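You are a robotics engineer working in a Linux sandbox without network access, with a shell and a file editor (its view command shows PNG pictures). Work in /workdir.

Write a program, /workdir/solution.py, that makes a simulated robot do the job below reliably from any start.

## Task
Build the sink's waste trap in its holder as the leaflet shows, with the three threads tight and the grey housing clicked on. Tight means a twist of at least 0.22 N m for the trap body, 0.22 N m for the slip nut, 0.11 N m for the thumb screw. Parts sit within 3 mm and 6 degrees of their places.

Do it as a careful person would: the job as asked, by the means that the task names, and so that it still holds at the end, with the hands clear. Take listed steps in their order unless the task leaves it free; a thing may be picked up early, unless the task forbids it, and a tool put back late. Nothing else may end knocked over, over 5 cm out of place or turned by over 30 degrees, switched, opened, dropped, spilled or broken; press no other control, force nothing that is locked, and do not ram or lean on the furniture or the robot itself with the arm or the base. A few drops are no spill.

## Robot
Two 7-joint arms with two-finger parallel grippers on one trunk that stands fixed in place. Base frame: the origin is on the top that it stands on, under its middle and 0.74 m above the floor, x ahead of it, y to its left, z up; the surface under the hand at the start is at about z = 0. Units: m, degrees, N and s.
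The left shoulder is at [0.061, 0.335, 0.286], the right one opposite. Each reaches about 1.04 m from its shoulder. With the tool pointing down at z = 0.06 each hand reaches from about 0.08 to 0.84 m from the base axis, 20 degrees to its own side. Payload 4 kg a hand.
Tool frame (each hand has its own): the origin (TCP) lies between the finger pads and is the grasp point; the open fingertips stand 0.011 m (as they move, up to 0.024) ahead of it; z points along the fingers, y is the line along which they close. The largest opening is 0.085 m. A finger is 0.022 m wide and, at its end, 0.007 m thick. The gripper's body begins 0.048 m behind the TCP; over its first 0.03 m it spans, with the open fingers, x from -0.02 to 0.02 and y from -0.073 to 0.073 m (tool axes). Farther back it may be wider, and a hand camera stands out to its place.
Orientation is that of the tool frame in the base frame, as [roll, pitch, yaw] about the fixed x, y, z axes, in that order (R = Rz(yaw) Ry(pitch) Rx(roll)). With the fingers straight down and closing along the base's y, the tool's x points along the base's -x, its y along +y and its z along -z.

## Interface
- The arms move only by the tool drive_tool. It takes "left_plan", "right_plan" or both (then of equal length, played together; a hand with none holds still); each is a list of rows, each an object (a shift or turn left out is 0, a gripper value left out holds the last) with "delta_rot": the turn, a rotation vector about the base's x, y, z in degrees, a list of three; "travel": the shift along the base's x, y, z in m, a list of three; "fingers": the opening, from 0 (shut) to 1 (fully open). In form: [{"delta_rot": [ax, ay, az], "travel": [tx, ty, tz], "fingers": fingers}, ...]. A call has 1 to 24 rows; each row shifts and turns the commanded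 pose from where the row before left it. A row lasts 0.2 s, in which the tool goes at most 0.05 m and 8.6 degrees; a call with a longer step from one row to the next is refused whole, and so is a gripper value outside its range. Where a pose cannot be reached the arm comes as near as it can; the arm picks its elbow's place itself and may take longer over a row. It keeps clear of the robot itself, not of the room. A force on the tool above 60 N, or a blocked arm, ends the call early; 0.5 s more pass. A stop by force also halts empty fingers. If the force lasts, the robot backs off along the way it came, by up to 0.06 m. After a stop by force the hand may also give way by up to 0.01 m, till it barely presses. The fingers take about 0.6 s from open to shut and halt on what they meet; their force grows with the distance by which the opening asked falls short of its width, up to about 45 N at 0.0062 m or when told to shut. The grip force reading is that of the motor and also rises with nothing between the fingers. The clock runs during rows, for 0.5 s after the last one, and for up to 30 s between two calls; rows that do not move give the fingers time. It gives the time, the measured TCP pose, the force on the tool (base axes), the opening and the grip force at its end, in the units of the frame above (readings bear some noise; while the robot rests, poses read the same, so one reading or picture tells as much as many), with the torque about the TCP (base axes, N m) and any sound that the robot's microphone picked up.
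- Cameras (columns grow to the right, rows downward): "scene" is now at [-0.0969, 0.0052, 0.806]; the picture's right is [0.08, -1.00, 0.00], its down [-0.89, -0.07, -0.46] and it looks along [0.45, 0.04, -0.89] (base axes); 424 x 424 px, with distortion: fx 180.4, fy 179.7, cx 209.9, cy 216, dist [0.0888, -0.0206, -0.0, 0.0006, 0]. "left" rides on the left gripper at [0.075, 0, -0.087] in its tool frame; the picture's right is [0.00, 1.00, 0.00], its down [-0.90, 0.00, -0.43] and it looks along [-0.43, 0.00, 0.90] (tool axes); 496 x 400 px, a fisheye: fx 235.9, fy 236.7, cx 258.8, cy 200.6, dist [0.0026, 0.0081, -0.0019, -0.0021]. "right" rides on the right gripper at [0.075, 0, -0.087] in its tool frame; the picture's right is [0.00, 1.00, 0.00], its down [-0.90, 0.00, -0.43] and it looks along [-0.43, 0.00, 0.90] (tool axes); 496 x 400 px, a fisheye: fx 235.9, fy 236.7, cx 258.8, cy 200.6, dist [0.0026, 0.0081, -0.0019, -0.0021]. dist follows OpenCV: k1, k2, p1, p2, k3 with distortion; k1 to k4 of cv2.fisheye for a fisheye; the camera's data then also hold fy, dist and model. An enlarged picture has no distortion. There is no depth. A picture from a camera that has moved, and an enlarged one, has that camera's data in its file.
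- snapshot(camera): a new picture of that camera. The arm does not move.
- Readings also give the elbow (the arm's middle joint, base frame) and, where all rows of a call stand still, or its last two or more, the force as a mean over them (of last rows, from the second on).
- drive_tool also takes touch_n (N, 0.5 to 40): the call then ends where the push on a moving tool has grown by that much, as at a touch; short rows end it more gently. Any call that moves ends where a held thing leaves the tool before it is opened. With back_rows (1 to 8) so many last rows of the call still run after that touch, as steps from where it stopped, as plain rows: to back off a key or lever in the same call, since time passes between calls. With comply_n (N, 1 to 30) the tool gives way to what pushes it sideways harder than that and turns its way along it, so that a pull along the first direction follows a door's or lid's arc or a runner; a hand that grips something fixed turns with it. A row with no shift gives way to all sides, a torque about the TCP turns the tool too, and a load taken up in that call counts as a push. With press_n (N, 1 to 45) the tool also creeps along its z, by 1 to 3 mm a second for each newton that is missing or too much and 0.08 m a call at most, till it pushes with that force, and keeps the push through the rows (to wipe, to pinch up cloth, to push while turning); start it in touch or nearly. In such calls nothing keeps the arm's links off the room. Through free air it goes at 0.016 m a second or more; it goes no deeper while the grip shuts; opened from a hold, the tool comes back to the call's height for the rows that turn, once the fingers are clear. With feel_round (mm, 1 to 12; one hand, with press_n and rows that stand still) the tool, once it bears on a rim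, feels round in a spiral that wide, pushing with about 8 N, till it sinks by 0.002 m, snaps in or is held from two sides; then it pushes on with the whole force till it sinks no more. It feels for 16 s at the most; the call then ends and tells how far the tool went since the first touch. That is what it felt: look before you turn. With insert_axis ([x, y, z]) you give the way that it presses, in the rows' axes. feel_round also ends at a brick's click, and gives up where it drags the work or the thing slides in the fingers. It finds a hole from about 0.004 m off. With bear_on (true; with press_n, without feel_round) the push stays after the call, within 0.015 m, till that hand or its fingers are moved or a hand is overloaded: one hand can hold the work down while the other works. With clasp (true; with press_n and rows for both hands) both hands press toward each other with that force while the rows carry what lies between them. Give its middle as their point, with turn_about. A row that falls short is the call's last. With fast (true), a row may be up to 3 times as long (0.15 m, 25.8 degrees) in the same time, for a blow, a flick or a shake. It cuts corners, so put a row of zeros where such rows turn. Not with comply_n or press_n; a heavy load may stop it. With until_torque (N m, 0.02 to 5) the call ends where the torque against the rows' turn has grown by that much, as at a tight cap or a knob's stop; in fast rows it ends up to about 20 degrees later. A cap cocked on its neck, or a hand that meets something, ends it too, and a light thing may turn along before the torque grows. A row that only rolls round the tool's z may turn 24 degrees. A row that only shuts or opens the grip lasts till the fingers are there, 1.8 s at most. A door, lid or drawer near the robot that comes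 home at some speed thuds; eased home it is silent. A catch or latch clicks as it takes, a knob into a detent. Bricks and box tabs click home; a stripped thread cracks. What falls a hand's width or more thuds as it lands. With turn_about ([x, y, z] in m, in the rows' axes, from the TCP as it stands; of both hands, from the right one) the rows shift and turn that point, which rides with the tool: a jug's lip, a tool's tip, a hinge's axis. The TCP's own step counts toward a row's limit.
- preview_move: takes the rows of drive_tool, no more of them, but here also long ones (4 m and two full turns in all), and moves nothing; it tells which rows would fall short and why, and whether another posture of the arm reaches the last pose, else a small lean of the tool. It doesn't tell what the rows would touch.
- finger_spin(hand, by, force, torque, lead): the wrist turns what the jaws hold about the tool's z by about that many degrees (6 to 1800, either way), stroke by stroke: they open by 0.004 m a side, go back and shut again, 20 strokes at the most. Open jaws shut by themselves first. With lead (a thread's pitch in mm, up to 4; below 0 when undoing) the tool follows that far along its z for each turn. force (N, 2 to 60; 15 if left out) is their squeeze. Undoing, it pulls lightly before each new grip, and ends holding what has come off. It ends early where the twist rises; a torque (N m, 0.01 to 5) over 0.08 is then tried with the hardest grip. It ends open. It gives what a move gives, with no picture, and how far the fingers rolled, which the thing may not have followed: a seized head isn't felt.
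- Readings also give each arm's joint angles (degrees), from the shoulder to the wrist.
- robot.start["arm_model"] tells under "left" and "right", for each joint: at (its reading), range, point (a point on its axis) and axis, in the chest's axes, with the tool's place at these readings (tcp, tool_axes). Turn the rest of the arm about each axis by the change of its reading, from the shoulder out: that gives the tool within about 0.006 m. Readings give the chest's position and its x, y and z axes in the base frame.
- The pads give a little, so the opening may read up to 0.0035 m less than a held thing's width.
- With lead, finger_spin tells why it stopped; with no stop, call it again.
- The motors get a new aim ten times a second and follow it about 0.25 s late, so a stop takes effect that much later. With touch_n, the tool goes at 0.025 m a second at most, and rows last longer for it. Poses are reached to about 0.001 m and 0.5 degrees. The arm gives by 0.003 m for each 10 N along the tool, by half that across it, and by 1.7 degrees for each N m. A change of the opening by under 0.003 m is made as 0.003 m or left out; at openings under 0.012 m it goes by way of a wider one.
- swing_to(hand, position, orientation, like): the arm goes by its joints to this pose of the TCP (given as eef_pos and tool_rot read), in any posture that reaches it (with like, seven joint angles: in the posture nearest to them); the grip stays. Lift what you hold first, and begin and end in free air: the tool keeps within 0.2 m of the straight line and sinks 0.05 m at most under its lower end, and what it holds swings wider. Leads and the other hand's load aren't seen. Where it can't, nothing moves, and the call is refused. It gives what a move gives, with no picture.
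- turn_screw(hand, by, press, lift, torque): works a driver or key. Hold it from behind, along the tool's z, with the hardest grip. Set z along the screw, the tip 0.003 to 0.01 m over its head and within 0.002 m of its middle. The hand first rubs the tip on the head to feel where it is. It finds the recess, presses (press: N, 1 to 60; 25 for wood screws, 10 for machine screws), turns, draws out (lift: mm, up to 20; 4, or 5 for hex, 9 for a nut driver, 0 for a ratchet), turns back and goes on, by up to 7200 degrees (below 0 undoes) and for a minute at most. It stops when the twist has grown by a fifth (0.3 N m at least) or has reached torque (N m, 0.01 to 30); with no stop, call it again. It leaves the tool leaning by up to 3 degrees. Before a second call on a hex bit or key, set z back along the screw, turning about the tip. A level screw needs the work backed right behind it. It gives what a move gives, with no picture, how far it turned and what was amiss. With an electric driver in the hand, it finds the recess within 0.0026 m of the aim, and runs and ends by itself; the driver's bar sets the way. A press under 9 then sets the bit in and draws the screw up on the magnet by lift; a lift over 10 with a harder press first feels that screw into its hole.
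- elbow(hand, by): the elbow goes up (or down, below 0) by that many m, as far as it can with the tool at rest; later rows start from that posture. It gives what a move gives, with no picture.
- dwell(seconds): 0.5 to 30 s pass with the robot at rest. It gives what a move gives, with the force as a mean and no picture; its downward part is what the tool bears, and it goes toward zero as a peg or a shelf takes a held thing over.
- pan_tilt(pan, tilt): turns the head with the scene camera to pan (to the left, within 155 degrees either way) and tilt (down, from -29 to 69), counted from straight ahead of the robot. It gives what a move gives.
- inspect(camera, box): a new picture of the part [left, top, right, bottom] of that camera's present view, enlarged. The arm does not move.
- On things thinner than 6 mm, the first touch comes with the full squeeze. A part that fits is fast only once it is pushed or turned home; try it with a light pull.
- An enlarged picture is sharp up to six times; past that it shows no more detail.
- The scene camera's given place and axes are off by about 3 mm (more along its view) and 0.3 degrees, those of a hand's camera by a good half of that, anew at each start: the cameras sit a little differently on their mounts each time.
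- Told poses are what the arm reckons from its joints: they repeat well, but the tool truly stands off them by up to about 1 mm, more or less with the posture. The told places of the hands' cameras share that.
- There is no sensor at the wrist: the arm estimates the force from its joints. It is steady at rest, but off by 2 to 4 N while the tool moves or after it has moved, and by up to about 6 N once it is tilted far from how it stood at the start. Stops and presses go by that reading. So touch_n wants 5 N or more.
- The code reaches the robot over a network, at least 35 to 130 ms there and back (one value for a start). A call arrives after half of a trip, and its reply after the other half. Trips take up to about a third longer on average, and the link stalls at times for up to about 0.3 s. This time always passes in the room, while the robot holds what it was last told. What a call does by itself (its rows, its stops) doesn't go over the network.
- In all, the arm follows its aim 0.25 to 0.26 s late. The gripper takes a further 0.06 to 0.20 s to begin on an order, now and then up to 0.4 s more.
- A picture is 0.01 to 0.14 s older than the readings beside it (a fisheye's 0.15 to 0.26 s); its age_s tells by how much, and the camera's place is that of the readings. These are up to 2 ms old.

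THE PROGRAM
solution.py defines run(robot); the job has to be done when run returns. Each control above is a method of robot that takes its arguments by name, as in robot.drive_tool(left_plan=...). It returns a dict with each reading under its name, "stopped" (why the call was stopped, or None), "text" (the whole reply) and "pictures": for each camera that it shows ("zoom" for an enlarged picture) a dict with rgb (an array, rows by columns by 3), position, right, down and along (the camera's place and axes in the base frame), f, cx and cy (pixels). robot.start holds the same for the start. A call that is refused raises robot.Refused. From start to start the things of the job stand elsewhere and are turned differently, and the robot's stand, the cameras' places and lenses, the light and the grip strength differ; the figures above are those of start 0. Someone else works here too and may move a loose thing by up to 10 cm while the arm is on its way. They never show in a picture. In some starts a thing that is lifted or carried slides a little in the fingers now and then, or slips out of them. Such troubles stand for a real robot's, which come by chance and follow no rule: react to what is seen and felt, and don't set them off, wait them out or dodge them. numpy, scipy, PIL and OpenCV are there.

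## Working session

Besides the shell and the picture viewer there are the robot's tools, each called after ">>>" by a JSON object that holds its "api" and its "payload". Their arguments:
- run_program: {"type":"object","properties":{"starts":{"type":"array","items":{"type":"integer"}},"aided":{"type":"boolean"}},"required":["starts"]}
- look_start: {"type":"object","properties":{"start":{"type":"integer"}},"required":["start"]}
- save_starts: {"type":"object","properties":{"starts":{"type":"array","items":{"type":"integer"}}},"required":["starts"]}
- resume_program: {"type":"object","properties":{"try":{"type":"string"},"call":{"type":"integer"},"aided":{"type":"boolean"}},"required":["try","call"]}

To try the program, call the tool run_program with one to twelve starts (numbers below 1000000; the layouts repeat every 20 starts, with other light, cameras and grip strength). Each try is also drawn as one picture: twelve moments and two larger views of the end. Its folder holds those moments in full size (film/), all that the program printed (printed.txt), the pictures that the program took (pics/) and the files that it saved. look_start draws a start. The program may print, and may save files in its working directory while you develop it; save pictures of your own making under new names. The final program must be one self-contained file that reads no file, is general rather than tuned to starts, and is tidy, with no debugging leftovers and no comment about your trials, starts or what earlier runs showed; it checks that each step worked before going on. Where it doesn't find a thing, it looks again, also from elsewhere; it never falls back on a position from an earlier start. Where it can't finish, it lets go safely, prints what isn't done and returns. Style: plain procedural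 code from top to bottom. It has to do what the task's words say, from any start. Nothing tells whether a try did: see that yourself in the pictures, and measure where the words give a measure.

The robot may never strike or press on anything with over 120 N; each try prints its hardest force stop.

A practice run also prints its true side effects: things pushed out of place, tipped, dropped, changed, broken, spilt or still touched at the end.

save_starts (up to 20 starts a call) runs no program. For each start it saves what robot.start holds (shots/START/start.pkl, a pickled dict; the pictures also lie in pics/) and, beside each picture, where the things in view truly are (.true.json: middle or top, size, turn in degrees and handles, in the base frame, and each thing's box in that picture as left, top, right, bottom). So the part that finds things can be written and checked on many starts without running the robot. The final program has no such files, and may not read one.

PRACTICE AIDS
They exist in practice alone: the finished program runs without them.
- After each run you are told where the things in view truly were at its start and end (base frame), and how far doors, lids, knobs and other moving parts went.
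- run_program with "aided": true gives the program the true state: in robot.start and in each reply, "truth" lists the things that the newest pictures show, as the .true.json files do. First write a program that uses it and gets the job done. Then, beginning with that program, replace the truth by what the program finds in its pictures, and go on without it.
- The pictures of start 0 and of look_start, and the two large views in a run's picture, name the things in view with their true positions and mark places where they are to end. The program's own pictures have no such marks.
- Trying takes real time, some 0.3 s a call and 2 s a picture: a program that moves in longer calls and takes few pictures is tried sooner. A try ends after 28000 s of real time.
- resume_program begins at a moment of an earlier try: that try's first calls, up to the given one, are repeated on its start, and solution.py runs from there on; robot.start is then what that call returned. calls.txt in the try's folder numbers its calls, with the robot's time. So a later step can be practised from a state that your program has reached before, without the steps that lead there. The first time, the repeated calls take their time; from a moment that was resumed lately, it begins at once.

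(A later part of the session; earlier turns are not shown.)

```bash
cd /workdir/dev; cat p1.py p2.py
```

```text
"""Builds the waste trap in its holder, in the order of the leaflet.

Every part is a solid of revolution whose edges are fitted to the pictures: first in the
head camera, then from straight above in a hand camera, and again while it is held.
Lengths are in m and angles in degrees; the parts' profiles are in mm.
"""
import cv2
import numpy as np
from scipy import ndimage
from scipy.spatial.transform import Rotation

HANDS = ('left', 'right')
SIDE = {'left': 1, 'right': -1}
X, Y, Z = np.eye(3)
MM = 0.001

job = {}


class Setback(Exception):
    """A move or a step did not come off."""


# ---------------------------------------------------------------- poses

def turn(axis, degrees=1.0):
    return Rotation.from_rotvec(np.asarray(axis, float) * degrees, degrees=True).as_matrix()


def unit(v):
    return v / (np.linalg.norm(v, axis=-1, keepdims=True) + 1e-12)


def norm(v):
    return float(np.linalg.norm(v))


def wrap(angle, period=360.0):
    return (angle + period / 2) % period - period / 2


def heading(v):
    return float(np.degrees(np.arctan2(v[1], v[0])))


def angle_between(a, b):
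    return float(np.degrees(np.arccos(np.clip(unit(a) @ unit(b), -1, 1))))


def frame(position=(0, 0, 0), axes=np.eye(3)):
    pose = np.eye(4)
    pose[:3, :3], pose[:3, 3] = axes, position
    return pose


def apply(pose, points):
    return np.asarray(points) @ pose[:3, :3].T + pose[:3, 3]


def shifted(pose, shift):
    return frame(pose[:3, 3] + shift, pose[:3, :3])


def inverse(pose):
    return frame(-pose[:3, :3].T @ pose[:3, 3], pose[:3, :3].T)


def aligning(a, b):
    """The smallest turn that takes direction a to direction b."""
    return turn(unit(np.cross(a, b)), angle_between(a, b))


def downward(yaw, pitch=0.0):
    """Tool axes with the fingers down, leaning by pitch to the camera's side."""
    return turn(Z, yaw) @ turn(Y, -pitch) @ np.diag([-1.0, 1.0, -1.0])


# ---------------------------------------------------------------- the robot's body

UPPER_ARM, FOREARM, WRIST = 0.4208, 0.3143, 0.3096
JOINT_LIMITS = np.array([168, 120, 168, 141, 168, 112, 166])
CAMERA_MOUNT = np.array([0.075, 0.0, -0.087])


def shoulder(hand):
    return np.array([0.06, 0.33 * SIDE[hand], 0.2857])


def joint_signs(hand):
    s = SIDE[hand]
    return np.array([-s, 1, s, 1, s, 1, s])


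def about_z(degrees):
    c, s = np.cos(np.radians(degrees)), np.sin(np.radians(degrees))
    return np.array([[c, -s, 0], [s, c, 0], [0, 0, 1]])


def about_y(degrees):
    c, s = np.cos(np.radians(degrees)), np.sin(np.radians(degrees))
    return np.array([[c, 0, s], [0, 1, 0], [-s, 0, c]])


def forward(hand, joints):
    """Elbow, wrist and tool pose at these joint angles."""
    a = joints * joint_signs(hand)
    upper = about_z(a[0]) @ about_y(a[1]) @ about_z(a[2])
    lower = upper @ about_y(a[3])
    axes = lower @ about_z(a[4]) @ about_y(a[5]) @ about_z(a[6] + 180)
    elbow = shoulder(hand) + UPPER_ARM * upper[:, 2]
    wrist = elbow + FOREARM * lower[:, 2]
    return elbow, wrist, frame(wrist + WRIST * axes[:, 2], axes)


def ball_joint(axes):
    """Both sets of z-y-z angles that give these axes."""
    first = heading(axes[:, 2])
    bend = angle_between(axes[:, 2], Z)
    last = heading((about_y(-bend) @ about_z(-first) @ axes)[:, 0])
    return np.array([first, bend, last]), wrap(np.array([first + 180, -bend, last + 180]))


def solve_arm(hand, pose, swivel=0.0, near=None):
    """Joint angles for a tool pose, the elbow swivelled from straight up; None if out of reach."""
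    reach = pose[:3, 3] - WRIST * pose[:3, 2] - shoulder(hand)
    cosine = (reach @ reach - UPPER_ARM ** 2 - FOREARM ** 2) / (2 * UPPER_ARM * FOREARM)
    if not -1 < cosine < 0.96:
        return None
    bend = np.degrees(np.arccos(cosine))
    lead = heading([UPPER_ARM + FOREARM * cosine, FOREARM * np.sqrt(1 - cosine ** 2)])
    upper = about_z(heading(reach)) @ about_y(angle_between(reach, Z) - lead)
    if swivel:
        upper = turn(unit(reach), swivel) @ upper
    rest = (upper @ about_y(bend)).T @ pose[:3, :3] @ about_z(180)
    near = np.zeros(7) if near is None else near
    options = [np.r_[a, bend, b] * joint_signs(hand)
               for a in ball_joint(upper) for b in ball_joint(rest)]
    options = [q for q in options if (np.abs(q) < JOINT_LIMITS).all()]
    weights = np.array([0.5, 1, 2, 1, 2, 1, 0.5])
    return min(options, key=lambda q: weights @ np.abs(q - near), default=None)


def tip_reach(width):
    """How far the fingertips stand ahead of the TCP at this opening."""
    return 0.011 + 0.93 * (np.sqrt(0.05715 ** 2 - (width / 2 - 0.005) ** 2) - 0.043)


def gripper_balls(width):
    """The gripper with its cameras as balls (x, y, z, radius) in the tool's frame."""
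    tip, half = tip_reach(width), width / 2
    balls = [(0, 0, -z, 0.039) for z in (0.125, 0.15, 0.175)]
    balls += [(0, y, -z, 0.021) for y in (-0.02, 0, 0.02) for z in (0.071, 0.09)]
    balls += [(0.082, 0, -0.099, 0.019), (0.055, 0, -0.112, 0.010)]
    balls += [(-0.040, y, -z, 0.016) for y in (-0.007, 0.007) for z in (0.094, 0.11)]
    balls += [(0.062, y, -0.15, 0.021) for y in (-0.028, 0, 0.028)]
    for s in (-1, 1):
        for x in (-0.0075, 0, 0.0075):
            balls += [(x, s * (half + 0.004), tip - 0.004, 0.004)]
        for x in (-0.0045, 0.0045):
            balls += [(x, s * (half + 0.007), tip - z, 0.007) for z in (0.013, 0.023, 0.033)]
        knuckle = np.array([0, s * (half + 0.021), tip - 0.052, 0.013])
        hinge = np.array([0, s * 0.058, -0.068 - 0.2 * width, 0.013])
        balls += [knuckle + (hinge - knuckle) * k for k in (0, 0.33, 0.67, 1)]
        balls += [(0, s * (half + 0.006), tip - 0.048, 0.010)]
    return np.array(balls, float)


def placed(pose, balls):
    return np.c_[apply(pose, balls[:, :3]), balls[:, 3]]


def rod(a, b, radius):
    count = int(norm(np.subtract(b, a)) / (0.7 * radius)) + 2
    return np.c_[np.linspace(a, b, count), np.full(count, radius)]


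def arm_balls(hand, joints):
    elbow, wrist, tool = forward(hand, joints)
    start = shoulder(hand) + 0.3 * (elbow - shoulder(hand))
    return np.vstack([rod(start, elbow, 0.062), rod(elbow, wrist, 0.055),
                      rod(wrist, apply(tool, [0, 0, -0.2]), 0.045)])


def fixed_posts():
    """The arms' bases and the head's pole as upright cylinders (x, y, radius, top)."""
    return np.array([(0.06, 0.33, 0.048, 0.34), (0.06, -0.33, 0.048, 0.34), (0.0, 0.0, 0.052, 0.07),
                     (0.055, 0.0, 0.032, 0.14), (-0.07, 0.0, 0.055, 0.14), (0.0, 0.0, 0.04, 0.25),
                     (-0.04, 0.0, 0.04, 0.5), (-0.11, 0.0, 0.07, 0.92)])


def gap_to_posts(balls, posts):
    low, high = balls[:, :2].min(0) - 0.15, balls[:, :2].max(0) + 0.15
    posts = posts[((posts[:, :2] > low) & (posts[:, :2] < high)).all(1)]
    if not len(posts):
        return 0.1
    side = np.hypot(balls[:, :1] - posts[:, 0], balls[:, 1:2] - posts[:, 1]) - posts[:, 2]
    over = balls[:, 2:3] - posts[:, 3]
    apart = np.hypot(np.maximum(side, 0), np.maximum(over, 0)) + np.minimum(np.maximum(side, over), 0)
    return float((apart - balls[:, 3:4]).min())


def gap_to_balls(a, b):
    return float((np.linalg.norm(a[:, None, :3] - b[:, :3], axis=2) - a[:, 3:4] - b[:, 3]).min())


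def other(hand):
    return HANDS[hand == 'left']


def body_balls(hand):
    """One arm with its gripper as it stands."""
    return np.vstack([arm_balls(hand, joints_of(hand)),
                      placed(tool_of(hand), gripper_balls(width_of(hand)))])


def arm_gap(hand, joints, tool_balls, posts, idle):
    """The room that a posture leaves to the things, the table, the idle arm and its own upper arm."""
    arm = arm_balls(hand, joints)
    elbow, _, tool = forward(hand, joints)
    ends = placed(tool, tool_balls)
    own = SIDE[hand] * posts[:, 1] == 0.33
    bulky = np.vstack([arm, ends[tool_balls[:, 2] < -0.06]])
    return min(gap_to_posts(ends, posts), gap_to_posts(arm, posts[~own]) - 0.005,
               gap_to_posts(arm[len(arm) // 2:], posts[own]) - 0.005,
               gap_to_balls(bulky, idle) - 0.02, (bulky[:, 2] - bulky[:, 3]).min(),
               gap_to_balls(ends, rod(shoulder(hand), elbow, 0.06)) - 0.005)


# ---------------------------------------------------------------- readings and moves

def act(name, **arguments):
    try:
        reply = getattr(job['robot'], name)(**arguments)
    except job['robot'].Refused as reason:
        raise Setback(f'{name} was refused: {reason}')
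    job['now'] = {**job['now'], **reply}
    return reply


def tool_of(hand):
    now = job['now']
    axes = Rotation.from_euler('xyz', now[hand + '_tool_rot'], degrees=True).as_matrix()
    return frame(now[hand + '_eef_pos'], axes)


def joints_of(hand):
    return np.array(job['now'][hand + '_joint angles'], float)


def width_of(hand):
    return job['now'][hand + '_gripper_width']


def force_on(hand):
    return np.array(job['now'][hand + '_wrist_force'])


def drive(hand, rows, **options):
    return act('drive_tool', **{hand + '_plan': rows}, **options)


def move(hand, pose, step=0.03, rest=0, **options):
    """Goes to a pose in a straight line; gives the reason if it was stopped."""
    now = tool_of(hand)
    shift = pose[:3, 3] - now[:3, 3]
    twist = Rotation.from_matrix(pose[:3, :3] @ now[:3, :3].T).as_rotvec(degrees=True)
    count = int(max(norm(shift) / step, norm(twist) / 7)) + 1
    rows = [{'travel': (shift / count).tolist(), 'delta_rot': (twist / count).tolist()}] * count
    rows += [{'travel': [0, 0, 0]}] * rest
    for first in range(0, len(rows), 24):
        stopped = drive(hand, rows[first:first + 24], **options)['stopped']
        if stopped:
            return stopped
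    return None


def settle(hand, pose, within=0.3 * MM, step=0.02):
    """Goes to a pose in free air and corrects until the reading agrees."""
    for attempt in range(5):
        now = tool_of(hand)
        error = pose[:3, 3] - now[:3, 3]
        if norm(error * [1, 1, 0.7]) < within and norm(pose[:3, :3] - now[:3, :3]) < 0.008:
            return
        aim = shifted(pose, -0.3 * error) if norm(error) < 1.5 * MM else pose
        stopped = move(hand, aim, step, rest=3)
        if stopped:
            raise Setback(f'the hand was stopped: {stopped}')
    if norm(pose[:3, 3] - tool_of(hand)[:3, 3]) > 3 * MM:
        raise Setback('the hand did not get to its place')


def set_fingers(hand, width):
    drive(hand, [{'fingers': float(np.clip(width / 0.085, 0, 1))}])


def swing(hand, joints, pose=None):
    pose = forward(hand, joints)[2] if pose is None else pose
    angles = Rotation.from_matrix(pose[:3, :3]).as_euler('xyz', degrees=True)
    stopped = act('swing_to', hand=hand, position=pose[:3, 3].tolist(),
                  orientation=angles.tolist(), like=joints.tolist())['stopped']
    if stopped:
        raise Setback(f'the arm was stopped: {stopped}')


# ---------------------------------------------------------------- pictures

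def view_of(picture, camera):
    """A picture with its camera's pose, corrected by what is known of the mount."""
    told = frame(picture['position'], np.array([picture[k] for k in ('right', 'down', 'along')], float).T)
    told[:3, :3] = Rotation.from_matrix(told[:3, :3]).as_matrix()
    return {'told': told, 'pose': told @ job['mount'][camera], 'camera': camera,
            'f': np.array([picture['f'], picture.get('fy', picture['f'])], float),
            'middle': np.array([picture['cx'], picture['cy']], float),
            'model': picture.get('model'), 'dist': picture.get('dist'),
            'rgb': np.asarray(picture['rgb'], np.float32)}


def project(view, points):
    local = (points - view['pose'][:3, 3]) @ view['pose'][:3, :3]
    flat, depth, k = local[..., :2], local[..., 2:], view['dist']
    if view['model'] == 'fisheye':
        spread = np.linalg.norm(flat, axis=-1, keepdims=True) + 1e-12
        a = np.arctan2(spread, depth)
        flat = flat / spread * a * (1 + k[0] * a ** 2 + k[1] * a ** 4 + k[2] * a ** 6 + k[3] * a ** 8)
    else:
        flat = flat / np.maximum(depth, 1e-3)
        if k is not None:
            r2 = np.minimum((flat ** 2).sum(-1, keepdims=True), 3.0)
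            flat = flat * (1 + k[0] * r2 + k[1] * r2 ** 2)
    return view['middle'] + view['f'] * flat


def in_picture(view, pixels, margin=2):
    height, width = view['rgb'].shape[:2]
    return ((pixels >= margin) & (pixels < (width - 1 - margin, height - 1 - margin))).all(-1)


def sample(image, pixels):
    flat = pixels.reshape(-1, 2).astype(np.float32)
    padded = np.resize(flat, (len(flat) // 1000 + 1, 1000, 2))
    values = cv2.remap(image, padded, None, cv2.INTER_LINEAR, borderMode=cv2.BORDER_REPLICATE)
    return values.reshape(-1, *image.shape[2:])[:len(flat)].reshape(*pixels.shape[:-1], *image.shape[2:])


def pixels_per_mm(view, point):
    return view['f'][0] * MM / max(0.02, (point - view['pose'][:3, 3]) @ view['pose'][:3, 2])


def enlarge(camera, points, wide=None):
    """An enlarged picture that holds these points."""
    if wide is None:
        wide = job['lens'][camera]
        wide = dict(wide, pose=tool_of(camera) @ wide['on_tool'] @ job['mount'][camera])
    pixels = project(wide, np.asarray(points))
    size = np.array(wide['rgb'].shape[1::-1])
    half = min(max(np.ptp(pixels, axis=0).max() / 2, size[0] / 12), size.min() / 2 - 1)
    middle = np.clip((pixels.min(0) + pixels.max(0)) / 2, half, size - 1 - half)
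    box = [int(round(v)) for v in (*(middle - half), *(middle + half))]
    return view_of(act('inspect', camera=camera, box=box)['pictures']['zoom'], camera)


def around(point, radius):
    return np.asarray(point) + radius * np.vstack([np.eye(3), -np.eye(3)])


# ---------------------------------------------------------------- edges of the parts

def solid(profile, faint=(), pose=np.eye(4)):
    """A solid of revolution from its (radius, height) corners, counter-clockwise, in mm."""
    corners = np.array(profile, float)
    cells = np.zeros((int(corners[:, 1].max() * 5) + 4, int(corners[:, 0].max() * 5) + 4), np.uint8)
    cv2.fillPoly(cells, [np.round(corners * 5).astype(np.int32)], 1, offset=(0, 1))
    cells = cv2.erode(cells, cv2.getStructuringElement(cv2.MORPH_CROSS, (5, 5)))
    rims = [c * MM for i, c in enumerate(corners) if i not in faint and c[0] > 0]
    return {'corners': corners * MM, 'cells': cells.astype(bool), 'rims': rims, 'pose': pose}


def within_solid(body, points):
    column = (np.hypot(points[..., 0], points[..., 1]) * 5000 + 0.5).astype(int)
    row = (points[..., 2] * 5000 + 1.5).astype(int)
    rows, columns = body['cells'].shape
    return body['cells'][np.clip(row, 0, rows - 1), np.minimum(column, columns - 1)]


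def ring_points(radius, height, count):
    a = np.arange(count) * 2 * np.pi / count
    return (np.c_[radius * np.cos(a), radius * np.sin(a), np.full(count, height)],
            np.c_[-np.sin(a), np.cos(a), np.zeros(count)])


def line_points(a, b, spacing):
    count = int(norm(b - a) / spacing) + 1
    share = (np.arange(count)[:, None] + 0.5) / count
    return a + share * (b - a), np.tile(unit(b - a), (count, 1))


def solid_edges(body, eye, spacing):
    """Points and directions along a solid's rims and along its outline as seen from eye."""
    edges = [ring_points(r, z, int(2 * np.pi * r / spacing) + 6) for r, z in body['rims']]
    for (r0, z0), (r1, z1) in zip(body['corners'], np.roll(body['corners'], -1, 0)):
        if z1 - z0 < 2 * MM or min(r0, r1) == 0:
            continue
        cosine = (r0 + (r0 - r1) / (z1 - z0) * (z0 - eye[2])) / (norm(eye[:2]) + 1e-9)
        if abs(cosine) < 0.95:
            for side in (-1, 1):
                out = about_z(heading(eye) + side * np.degrees(np.arccos(cosine)))[:, 0]
                edges.append(line_points(r0 * out + z0 * Z, r1 * out + z1 * Z, spacing / 1.5))
    return edges


def finger_boxes(hand):
    """The fingers as boxes (pose, half sizes) that hide things from the cameras."""
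    tool, half = tool_of(hand), width_of(hand) / 2
    tip = tip_reach(2 * half)
    boxes = [((0, s * (half + 0.0075), tip - 0.02), (0.012, 0.008, 0.021)) for s in (-1, 1)]
    boxes += [((0, s * (half + 0.014), tip - 0.06), (0.02, 0.017, 0.024)) for s in (-1, 1)]
    boxes += [((0, 0, -0.07), (0.024, 0.05, 0.022))]
    return [(tool @ frame(middle), np.array(size)) for middle, size in boxes]


def unhidden(points, eye, things, boxes):
    """Which points can be seen from eye past these (name, pose) things and boxes."""
    seen = np.ones(len(points), bool)
    steps = np.r_[0.6:6:0.6, 6:110:1.5] * MM
    rays = points[:, None] + unit(eye - points)[:, None] * steps[:, None]
    for name, pose in things:
        for body in SOLIDS[name]:
            seen &= ~within_solid(body, apply(inverse(pose @ body['pose']), rays)).any(1)
    for pose, size in boxes:
        start, end = apply(inverse(pose), points), apply(inverse(pose), eye)
        way = end - start + 1e-9
        near, far = (-size - start) / way, (size - start) / way
        enter, leave = np.minimum(near, far).max(1), np.maximum(near, far).min(1)
        seen &= ~((enter < leave) & (leave > 0) & (enter < 1))
    return seen


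def visible_edges(view, name, pose, others=(), boxes=(), spacing=1.5 * MM):
    """The part's edges that the view shows, as points and directions in the part's frame."""
    eye = view['pose'][:3, 3]
    points, ways = [], []
    for body in SOLIDS[name]:
        for p, w in solid_edges(body, apply(inverse(pose @ body['pose']), eye), spacing):
            points.append(apply(body['pose'], p))
            ways.append(w @ body['pose'][:3, :3].T)
    for a, b in STRAIGHT_EDGES.get(name, ()):
        p, w = line_points(a, b, spacing)
        points.append(p)
        ways.append(w)
    points, ways = np.vstack(points), np.vstack(ways)
    world = apply(pose, points)
    seen = in_picture(view, project(view, world))
    seen[seen] = unhidden(world[seen], eye, [(name, pose), *others], boxes)
    return points[seen], ways[seen]


def edge_normals(view, pose, points, ways):
    pixels = project(view, apply(pose, points))
    along = unit(project(view, apply(pose, points + 0.1 * MM * ways)) - pixels)
    return pixels, np.c_[-along[:, 1], along[:, 0]]


def gradients(view, blur):
    """Products of the picture's colour gradients, in units of their usual size."""
    blur = round(max(blur, 0.8) * 3) / 3
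    if blur not in view:
        image = cv2.GaussianBlur(np.sqrt(view['rgb'] + 8), (0, 0), blur)
        gx, gy = cv2.Scharr(image, cv2.CV_32F, 1, 0), cv2.Scharr(image, cv2.CV_32F, 0, 1)
        products = np.dstack([(gx * gx).sum(2), (gx * gy).sum(2), (gy * gy).sum(2)])
        usual = np.percentile(products[::3, ::3, 0] + products[::3, ::3, 2], 40)
        view[blur] = products / np.float32(usual + (0.35 / blur) ** 2)
    return view[blur]


def edge_strength(products, pixels, normals):
    """How much more the picture changes across the given edges than along them."""
    xx, xy, yy = np.moveaxis(sample(products, pixels), -1, 0)
    nx, ny = normals[..., 0], normals[..., 1]
    across = np.maximum(xx * nx * nx + 2 * xy * nx * ny + yy * ny * ny, 0)
    return np.maximum(np.sqrt(across) - 1.5 * np.sqrt(np.maximum(xx + yy - across, 0)), 0)


def best_shift(view, name, pose, shifts, blur, others=(), boxes=()):
    """The shifted pose whose edges match the picture best, and that match from 0 to 1."""
    points, ways = visible_edges(view, name, pose, others, boxes, 3 * MM)
    if len(points) < 12:
        return 0.0, pose
    normals = edge_normals(view, pose, points, ways)[1]
    products = gradients(view, blur * pixels_per_mm(view, pose[:3, 3]))
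    pixels = project(view, apply(pose, points) + shifts[:, None])
    strength = edge_strength(products, pixels, normals) * in_picture(view, pixels)
    scores = (strength / (strength + 5)).mean(1)
    return float(scores.max()), shifted(pose, shifts[scores.argmax()])


def lattice(first, second, reach, step):
    """Shifts along two directions, up to reach."""
    a, b = np.meshgrid(*[np.arange(-int(reach / step), int(reach / step) + 1) * step] * 2)
    inside = np.hypot(a, b) <= reach * 1.05
    return a[inside][:, None] * first + b[inside][:, None] * second


def edge_peaks(view, pixels, normals, span, scale):
    """Along each normal, the offsets in pixels at which the picture has an edge, with weights."""
    offsets = np.arange(-span, span + 0.1, 0.5)
    along = np.c_[normals[:, 1], -normals[:, 0]]
    products = gradients(view, 0.12 * scale)
    lines = pixels[:, None] + offsets[:, None] * normals[:, None]
    strength = np.mean([edge_strength(products, lines + s * scale * along[:, None], normals[:, None])
                        for s in (-0.4, 0, 0.4)], 0) * in_picture(view, lines)
    before, here, after = strength[:, :-2], strength[:, 1:-1], strength[:, 2:]
    peak = (here > before) & (here >= after) & (here > 1.2)
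    exact = offsets[1:-1] + 0.25 * (after - before) / np.maximum(2 * here - before - after, 1e-6)
    weights = peak * here ** 2 / (here ** 2 + 25)
    best = np.argsort(-weights, axis=1)[:, :8]
    return np.take_along_axis(exact * peak, best, 1), np.take_along_axis(weights, best, 1)


def nudged(pose, change, pivot):
    """A pose shifted by change[:3] and turned by change[3:] about pivot."""
    axes = turn(change[3:])
    return frame(pivot + axes @ (pose[:3, 3] - pivot) + change[:3], axes @ pose[:3, :3])


def solve_edges(rates, offsets, weights, widths, stiffness):
    """The change of the unknowns that lays the edges on the peaks, from wide to narrow."""
    change = np.zeros(rates.shape[1])
    for width in np.repeat(widths, 6, 0):
        miss = offsets - (rates @ change)[:, None]
        share = weights * np.exp(-0.5 * (miss / width[..., None]) ** 2)
        total = share.sum(1) + 1e-9
        trust = total / (total + 0.1) / width ** 2
        aim = (share * offsets).sum(1) / total
        change = np.linalg.solve(rates.T @ (rates * trust[:, None]) + stiffness, rates.T @ (trust * aim))
    return change, total / (total + 0.1)


def refine(view, name, pose, freedoms, others=(), boxes=(), slack=1.0):
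    """Fits the pose to the edges along the given freedoms; gives the share that matched and the pose."""
    quality = 0.0
    for width in (slack, slack / 2.5, 0.25):
        points, ways = visible_edges(view, name, pose, others, boxes)
        if len(points) < 20:
            return 0.0, pose
        pivot = apply(pose, points.mean(0) * Z)
        scale = pixels_per_mm(view, pivot)
        pixels, normals = edge_normals(view, pose, points, ways)
        rates = np.array([((project(view, apply(nudged(pose, 0.1 * f, pivot), points)) - pixels)
                           * normals).sum(1) * 10 for f in freedoms]).T
        offsets, weights = edge_peaks(view, pixels, normals, max(3.0, (2.5 * width + 0.5) * scale), scale)
        widths = np.maximum(np.geomspace(width, max(width / 2.5, 0.18), 4) * scale, 0.6)
        change, matched = solve_edges(rates, offsets, weights, widths, 0.5 * np.eye(len(freedoms)))
        pose, quality = nudged(pose, change @ np.array(freedoms), pivot), float(matched.mean())
    return quality, pose


def slides(*directions):
    return [np.r_[d * MM, 0, 0, 0] for d in directions]


def tilts(*axes):
    return [np.r_[0, 0, 0, a * 2.0] for a in axes]
```

```bash
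cd /workdir/dev; cat p3.py p4.py
```

```text
# ---------------------------------------------------------------- the parts

def polygon_edges(corners):
    corners = np.array(corners, float) * MM
    return list(zip(corners, np.roll(corners, -1, 0)))


OUTLET = frame([0, 0, 0.0375], turn(Y, 90))
SOLIDS = {
    'holder': [solid([(22, 12), (30, 12), (30, 23), (22, 23)], faint=(0, 1, 3)),
               solid([(22, 10), (60, 10), (60, 11), (22, 11)], faint=(0, 1, 2, 3))],
    'block': [solid([(3.5, 20.5), (25, 20.5), (25, 21.5), (3.5, 22)], faint=(0, 1, 2))],
    'cup': [solid([(0, 0), (18, 0), (18, 11.5), (23.5, 11.5), (27, 17), (28.3, 24), (28.4, 45.1), (24.5, 45.3),
                   (24.8, 60.5), (23.7, 62), (22.1, 62), (21.4, 61.1), (21.4, 16.7), (0, 16.7)],
                  faint=(1, 2, 3, 4, 5, 12))],
    'foot': [],
    'seal': [solid([(25.8, 0), (27.7, 0), (28.55, 1.1), (28.5, 2.8), (27.7, 3.9), (25.8, 3.9), (24.9, 2.8),
                    (25, 0.8)], faint=(0, 1, 4, 5))],
    'tube': [solid([(12.9, 0), (15.9, 0), (15.95, 59.2), (15.2, 60), (13.7, 60), (12.9, 59.2)])],
    'body': [solid([(25.4, 0), (28.2, 0.6), (28.4, 55), (20, 62), (20.2, 81.9), (16.4, 82), (16.4, 58), (25, 52)],
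                   faint=(6, 7)),
             solid([(12.5, 27), (15.5, 27), (15.5, 61), (12.5, 61)], faint=(0, 1), pose=OUTLET)],
    'pipe': [solid([(12.9, 0), (16.05, 0.8), (16.05, 78), (16.05, 95), (15.2, 96), (13.7, 96), (12.9, 95.2)])],
    'washer': [solid([(16.45, 0.7), (20.05, 1), (19.95, 5.2), (19.2, 6.1), (17.2, 6.1), (16.3, 5.2)],
                     faint=(3, 4))],
    'nut': [solid([(20.6, 0.3), (25.1, 1.2), (24.9, 21.7), (23.15, 24.2), (17.2, 24.2), (16.35, 23.2),
                   (16.4, 20.3), (20.4, 20.3)], faint=(7,))],
    'housing': [solid([(16.6, 0), (19.75, 0.3), (19.8, 20.4), (28.9, 34.5), (28.9, 42.4), (23, 42.5), (22.9, 45),
                       (22.1, 46), (20.6, 46), (19.8, 45.1), (19.8, 34), (12.7, 21)], faint=(2, 10, 11)),
                solid([(3.3, 22), (6.95, 22), (6.95, 35.5), (6.2, 36.5), (4.1, 36.5), (3.3, 35.5)],
                      faint=(0, 1))],
    'gasket': [solid([(23.45, 0.6), (29.05, 0.9), (28.95, 3.7), (28.2, 4.6), (24.15, 4.6), (23.3, 3.7)],
                     faint=(3, 4))],
    'strainer': [solid([(3.5, 0), (17.5, 0), (19.5, 9), (29.35, 9), (29.4, 11.3), (28.65, 12.1), (19.2, 12.1),
                        (15, 3), (3.5, 3)], faint=(0, 2))],
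    'screw': [solid([(0, 0), (2, 0), (3, 1.3), (2.9, 16), (6.5, 16.5), (6.4, 26), (10, 27.8), (10.1, 40.1),
                     (9.15, 41), (0, 41)])],
}
STRAIGHT_EDGES = {
    'holder': polygon_edges([about_z(30 + 60 * k) @ [21.4, 0, 23] for k in range(6)]),
    'block': polygon_edges([(-18, -18, 22), (18, -18, 22), (18, 18, 22), (-18, 18, 22)]),
    'foot': polygon_edges([about_z(30 + 60 * k) @ [20.8, 0, 0] for k in range(6)]),
}

ORDER = ('cup', 'seal', 'tube', 'body', 'pipe', 'washer', 'nut', 'housing', 'gasket', 'strainer', 'screw')
RINGS = ('seal', 'washer', 'gasket')

# Where the fingers take a part, in mm: its diameter there, that height, and the shoulder below it.
GRIPS = {'cup': (56.5, 36, -99), 'tube': (32, 53, 42.5), 'body': (40.3, 72, 62.5), 'pipe': (32, 78, -99),
         'nut': (50, 13, -99), 'housing': (57.8, 40, -99), 'strainer': (58.8, 14, -99), 'screw': (20.2, 36, -99)}


def radius_of(name):
    return SOLIDS[name][0]['corners'][:, 0].max()


def height_of(name):
    return SOLIDS[name][0]['corners'][:, 1].max()


def middle_of(name, pose):
    return apply(pose, height_of(name) / 2 * Z)


def upright(name, pose):
    return pose[2, 2] > 0.95 or (name in RINGS and pose[2, 2] < -0.95)


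def part_balls(name, pose):
    """A part as balls (x, y, z, radius) strung along its rims."""
    balls = []
    for body in SOLIDS[name]:
        radius, top = body['corners'].max(0)
        bottom = body['corners'][:, 1].min()
        for z in np.linspace(bottom + 4 * MM, top - 4 * MM, int((top - bottom) / 0.02) + 2):
            rim = ring_points(radius - 4 * MM, z, 10)[0]
            balls.append(np.c_[apply(pose @ body['pose'], rim), np.full(10, 5 * MM)])
    return np.vstack(balls)


def part_posts(name, pose):
    """A part as upright cylinders (x, y, radius, top)."""
    posts = []
    for body in SOLIDS[name]:
        radius, top = body['corners'].max(0)
        axis = apply(pose @ body['pose'], np.linspace(body['corners'][:, 1].min(), top, 7)[:, None] * Z)
        if abs(unit(axis[-1] - axis[0])[2]) > 0.95:
            posts.append((*axis[3, :2], radius, axis[:, 2].max()))
        else:
            posts += [(x, y, radius, z + radius) for x, y, z in axis[1:-1]]
    return np.array(posts)


# ---------------------------------------------------------------- planning

PARKED = np.array([-75.0, 10, 0, 95, 0, 75, 0])
ROOMY = 0.025
APPROACH = 0.075


def obstacles(*without):
    parts = [part_posts(name, pose) for name, pose in job['poses'].items() if name not in without]
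    return np.vstack([fixed_posts(), job['clutter'], *parts])


def parked_balls(hand):
    return np.vstack([arm_balls(hand, PARKED), placed(forward(hand, PARKED)[2], gripper_balls(0.085)[:3])])


def posture(hand, poses, balls, posts, near=None):
    """The room along these neighbouring tool poses and the joints at the first, in the best posture."""
    best = -1.0, None
    idle = parked_balls(other(hand))
    for swivel in (0, 25, -25, 50, -50):
        chain = [solve_arm(hand, poses[0], swivel, near)]
        for pose in poses[1:]:
            chain.append(None if chain[-1] is None else solve_arm(hand, pose, swivel, chain[-1]))
        if chain[-1] is None or np.abs(np.diff(chain, axis=0)).max(initial=0) > 50:
            continue
        room = min(ROOMY, *[arm_gap(hand, joints, balls, posts, idle) for joints in chain])
        spare = min((JOINT_LIMITS - np.abs(chain)).min(), 15)
        score = room * (1 - abs(swivel) / 150) * (0.5 + spare / 30) if room > 0 else room
        if score > best[0]:
            best = score, chain[0]
        if score > ROOMY * 0.8:
            break
    return best


def way_room(hand, start, end, balls, posts, idle):
    """The least room on a swing from one posture to another; near its ends less is needed."""
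    count = int(np.abs(end - start).max() / 4) + 3
    room = ROOMY
    for share in np.linspace(0, 1, count):
        joints = start + share * (end - start)
        ends = placed(forward(hand, joints)[2], balls)
        gap = min(arm_gap(hand, joints, balls, posts, idle), (ends[:, 2] - ends[:, 3]).min())
        room = min(room, gap + max(0, 0.02 - 0.002 * np.abs(end - start).max() * min(share, 1 - share)))
        if room < 0:
            break
    return room


def raised(hand, joints, heights):
    """Postures above this one, with the tool as it is or else pointing down."""
    tool = forward(hand, joints)[2]
    level = aligning(tool[:3, 2], -Z) @ tool[:3, :3]
    out = unit((tool[:3, 3] - shoulder(hand)) * [1, 1, 0])
    for height in heights:
        place = tool[:3, 3] + max(height - tool[2, 3], 0.03) * Z
        for pose in (frame(place, tool[:3, :3]), frame(place, level), frame(place + 0.08 * out, level)):
            higher = solve_arm(hand, pose, near=joints)
            if higher is not None and np.abs(higher - joints).max() < 70:
                yield higher
                break


def find_way(hand, goal, balls, posts):
    """Postures that lead to the goal with room to spare, over as low a way as will do."""
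    start, idle = joints_of(hand), body_balls(other(hand))[::2]
    heights = (0.14, 0.22, 0.32, 0.42)
    firsts, lasts = [start, *raised(hand, start, heights)], [goal, *raised(hand, goal, heights)]
    rooms, best = {}, (-1.0, None)
    for middle in ([], [np.array([0.0, 10, 0, 85, 0, 85, goal[6]])]):
        for i, k in sorted(np.ndindex(len(firsts), len(lasts)), key=lambda pair: (max(pair), sum(pair))):
            way = [start, *[firsts[i]] * (i > 0), *middle, *[lasts[k]] * (k > 0), goal]
            room = ROOMY
            for a, b in zip(way, way[1:]):
                key = a.tobytes(), b.tobytes()
                if key not in rooms:
                    rooms[key] = way_room(hand, a, b, balls, posts, idle)
                room = min(room, rooms[key])
                if room <= best[0]:
                    break
            if room >= 0.02:
                return way[1:]
            best = max(best, (room, way[1:]), key=lambda option: option[0])
    if best[0] < 0.003:
        raise Setback('there is no clear way for the arm')
    return best[1]


def swing_along(hand, goal, pose=None):
    """Swings in pieces that are short enough for the tool to follow the way that was checked."""
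    start = joints_of(hand)
    places = np.array([forward(hand, joints)[2][:3, 3] for joints in np.linspace(start, goal, 9)])
    bulge = np.linalg.norm(places - np.linspace(places[0], places[-1], 9), axis=1).max()
    if bulge > 0.12 or places[:, 2].min() < places[[0, -1], 2].min() - 0.025:
        swing_along(hand, (start + goal) / 2)
    swing(hand, goal, pose)


def tool_balls(hand):
    """The gripper and what it holds, in the tool's frame."""
    load = job['load'].get(hand)
    return np.vstack([gripper_balls(width_of(hand))] + ([part_balls(*load)] if load else []))


def travel(hand, joints, pose=None):
    if joints is not PARKED:
        park(other(hand))
    held = [name for name, _ in job['load'].values()]
    way = find_way(hand, joints, tool_balls(hand), obstacles(*held))
    for stop in way[:-1]:
        swing_along(hand, stop)
    swing_along(hand, joints, pose)


def park(hand):
    if norm(tool_of(hand)[:3, 3] - forward(hand, PARKED)[2][:3, 3]) > 0.02:
        travel(hand, PARKED)


def grip_width(name):
    """The opening at which the fingers meet the part, and the one with which they come down."""
    if name in RINGS:
        wall = np.ptp(SOLIDS[name][0]['corners'][:, 0])
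        return wall, wall + 11 * MM
    return GRIPS[name][0] * MM, (GRIPS[name][0] + 20) * MM


def grip_pose(name, pose, spin, lean):
    """The tool's pose for a grip on the part, spun about its axis and leaning from it."""
    axes, width = downward(spin, lean), grip_width(name)[0]
    if name in RINGS:
        place = (radius_of(name) - width / 2) * axes[:, 1] + 0.3 * MM * Z - tip_reach(width) * axes[:, 2]
        return pose @ frame(place, axes)
    _, height, ledge = GRIPS[name]
    height = max(height, ledge + 11 * abs(axes[2, 0]) - 8 * axes[2, 2])
    tool = pose @ frame(height * MM * Z + (8 * MM - tip_reach(width)) * axes[:, 2], axes)
    lowest = apply(tool, tip_reach(width) * Z)[2] - 11 * MM * abs(tool[2, 0])
    return shifted(tool, max(0, 2 * MM - lowest) * Z)


def backed(tool, by=APPROACH):
    """The pose from which the hand comes in: back along the fingers, and mostly up."""
    return shifted(tool, by * unit(Z - tool[:3, 2]))


def grip_options(name, pose, leans, hands=HANDS):
    """The grips that can be reached, the best first, as (room, hand, spin, lean, joints)."""
    up = pose[2, :3]
    spins = np.arange(0, 360, 15) if abs(up[2]) > 0.9 else heading(up) + np.array([0, 180])
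    balls, posts = gripper_balls(grip_width(name)[1]), obstacles(name)
    low_posts = posts[posts[:, 3] > pose[2, 3] + 7 * MM] if name in RINGS else posts
    options = []
    for spin in spins:
        for lean in leans:
            tool = grip_pose(name, pose, spin, lean)
            if tool[2, 2] > -0.45 or gap_to_posts(placed(tool, balls), low_posts) < 0:
                continue
            for hand in hands:
                room, joints = posture(hand, [backed(tool), tool], balls, low_posts, joints_of(hand))
                if room > 1.5 * MM:
                    options.append((room, hand, spin, lean, joints))
    return sorted(options, key=lambda option: -grip_merit(pose, *option))


def grip_merit(pose, room, hand, spin, lean, joints):
    stretch = norm((pose[:3, 3] - shoulder(hand))[:2])
    return room - 0.01 * abs(stretch - 0.35) - 1e-5 * abs(joints[6] - 90)


def free_spots(name):
    """Places in front of the robot where the part could be put down, the best first."""
    spots = np.array([(x, y, 0.0) for x in np.arange(0.17, 0.47, 0.025) for y in np.arange(-0.35, 0.5, 0.025)])
    posts = obstacles(name)
    room = (np.hypot(spots[:, :1] - posts[:, 0], spots[:, 1:2] - posts[:, 1]) - posts[:, 2]).min(1)
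    merit = np.minimum(room, 0.09) - 0.05 * np.linalg.norm(spots - job['poses'][name][:3, 3], axis=1)
    chosen = []
    for k in np.argsort(-merit):
        if room[k] > radius_of(name) + 0.015 and all(norm(spots[k] - spot) > 0.07 for spot in chosen):
            chosen.append(spots[k])
    return chosen[:8]


def put_down_option(hand, name, held, targets, without=()):
    """The roomiest of these poses for a part that is held this way, as (room, pose, joints)."""
    opened = gripper_balls(grip_width(name)[1])
    balls, posts = np.vstack([opened, part_balls(name, held)]), obstacles(name, *without)
    best = -1.0, None, None
    for target in targets:
        tool = target @ inverse(held)
        if tool[2, 2] > -0.3 or gap_to_posts(placed(tool, balls), posts) <= best[0]:
            continue
        room, joints = posture(hand, [shifted(tool, 0.04 * Z), tool, backed(tool)], balls, posts)
        if room > best[0]:
            best = room, target, joints
        if room > 0.9 * ROOMY:
            break
    return best


def resting_pose(name, attitude, spot, yaw, roll=0.0):
    """A part over a spot of the table: standing (0), lying (90) or upside down (180)."""
    axes = about_z(yaw) @ about_y(attitude) @ about_z(roll)
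    rise = radius_of(name) if attitude == 90 else height_of(name) / 2
    return frame(np.asarray(spot) + rise * Z - height_of(name) / 2 * axes[:, 2], axes)


def plan_regrip(name):
    """A grip and a pose to put the part in, so that it can then be taken from straight above."""
    pose = job['poses'][name]
    attitude = 90 * round(angle_between(pose[:3, 2], Z) / 90)
    yaws, spots = np.arange(0, 360, 30), free_spots(name)
    stands = [job['poses']['block'][:3, 3] + SCREW_IN_BLOCK * Z] if name == 'screw' else spots
    goals = []
    if attitude < 180:
        leans = (45, -45, 55, -55, 35, -35, 65, -65) if attitude else (0, 15, -15, 30, -30, 45, -45)
        goals.append((leans, [frame(spot, about_z(yaw)) for spot in stands for yaw in yaws]))
    if attitude == 90:
        roll = heading(-pose[2, :3] * [1, -1, 1])
        turned = [resting_pose(name, 90, spot, yaw, roll) for spot in spots for yaw in (90, -90, 45, -45)]
        turned = [p for p in turned if grip_options(name, p, (45, -45))[:1] and
                  grip_options(name, p, (45, -45))[0][0] > 0.4 * ROOMY] if False else turned
        goals.append(((90, -90, 75, -75, 105, -105, 120, -120, 135, -135), turned))
    for leans, targets in goals:
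        best = 3 * MM, None
        for room, hand, spin, lean, joints in grip_options(name, pose, leans)[:6]:
            held = inverse(grip_pose(name, pose, spin, lean)) @ pose
            down_room, target, _ = put_down_option(hand, name, held, targets, ['block'] * (name == 'screw'))
            if min(room, down_room) > best[0]:
                best = min(room, down_room), (hand, spin, lean, joints, target)
            if best[0] > 0.6 * ROOMY:
                break
        if best[1]:
            return best[1]
    raise Setback('no hand can get at it')


SCREW_IN_BLOCK = 0.006
```

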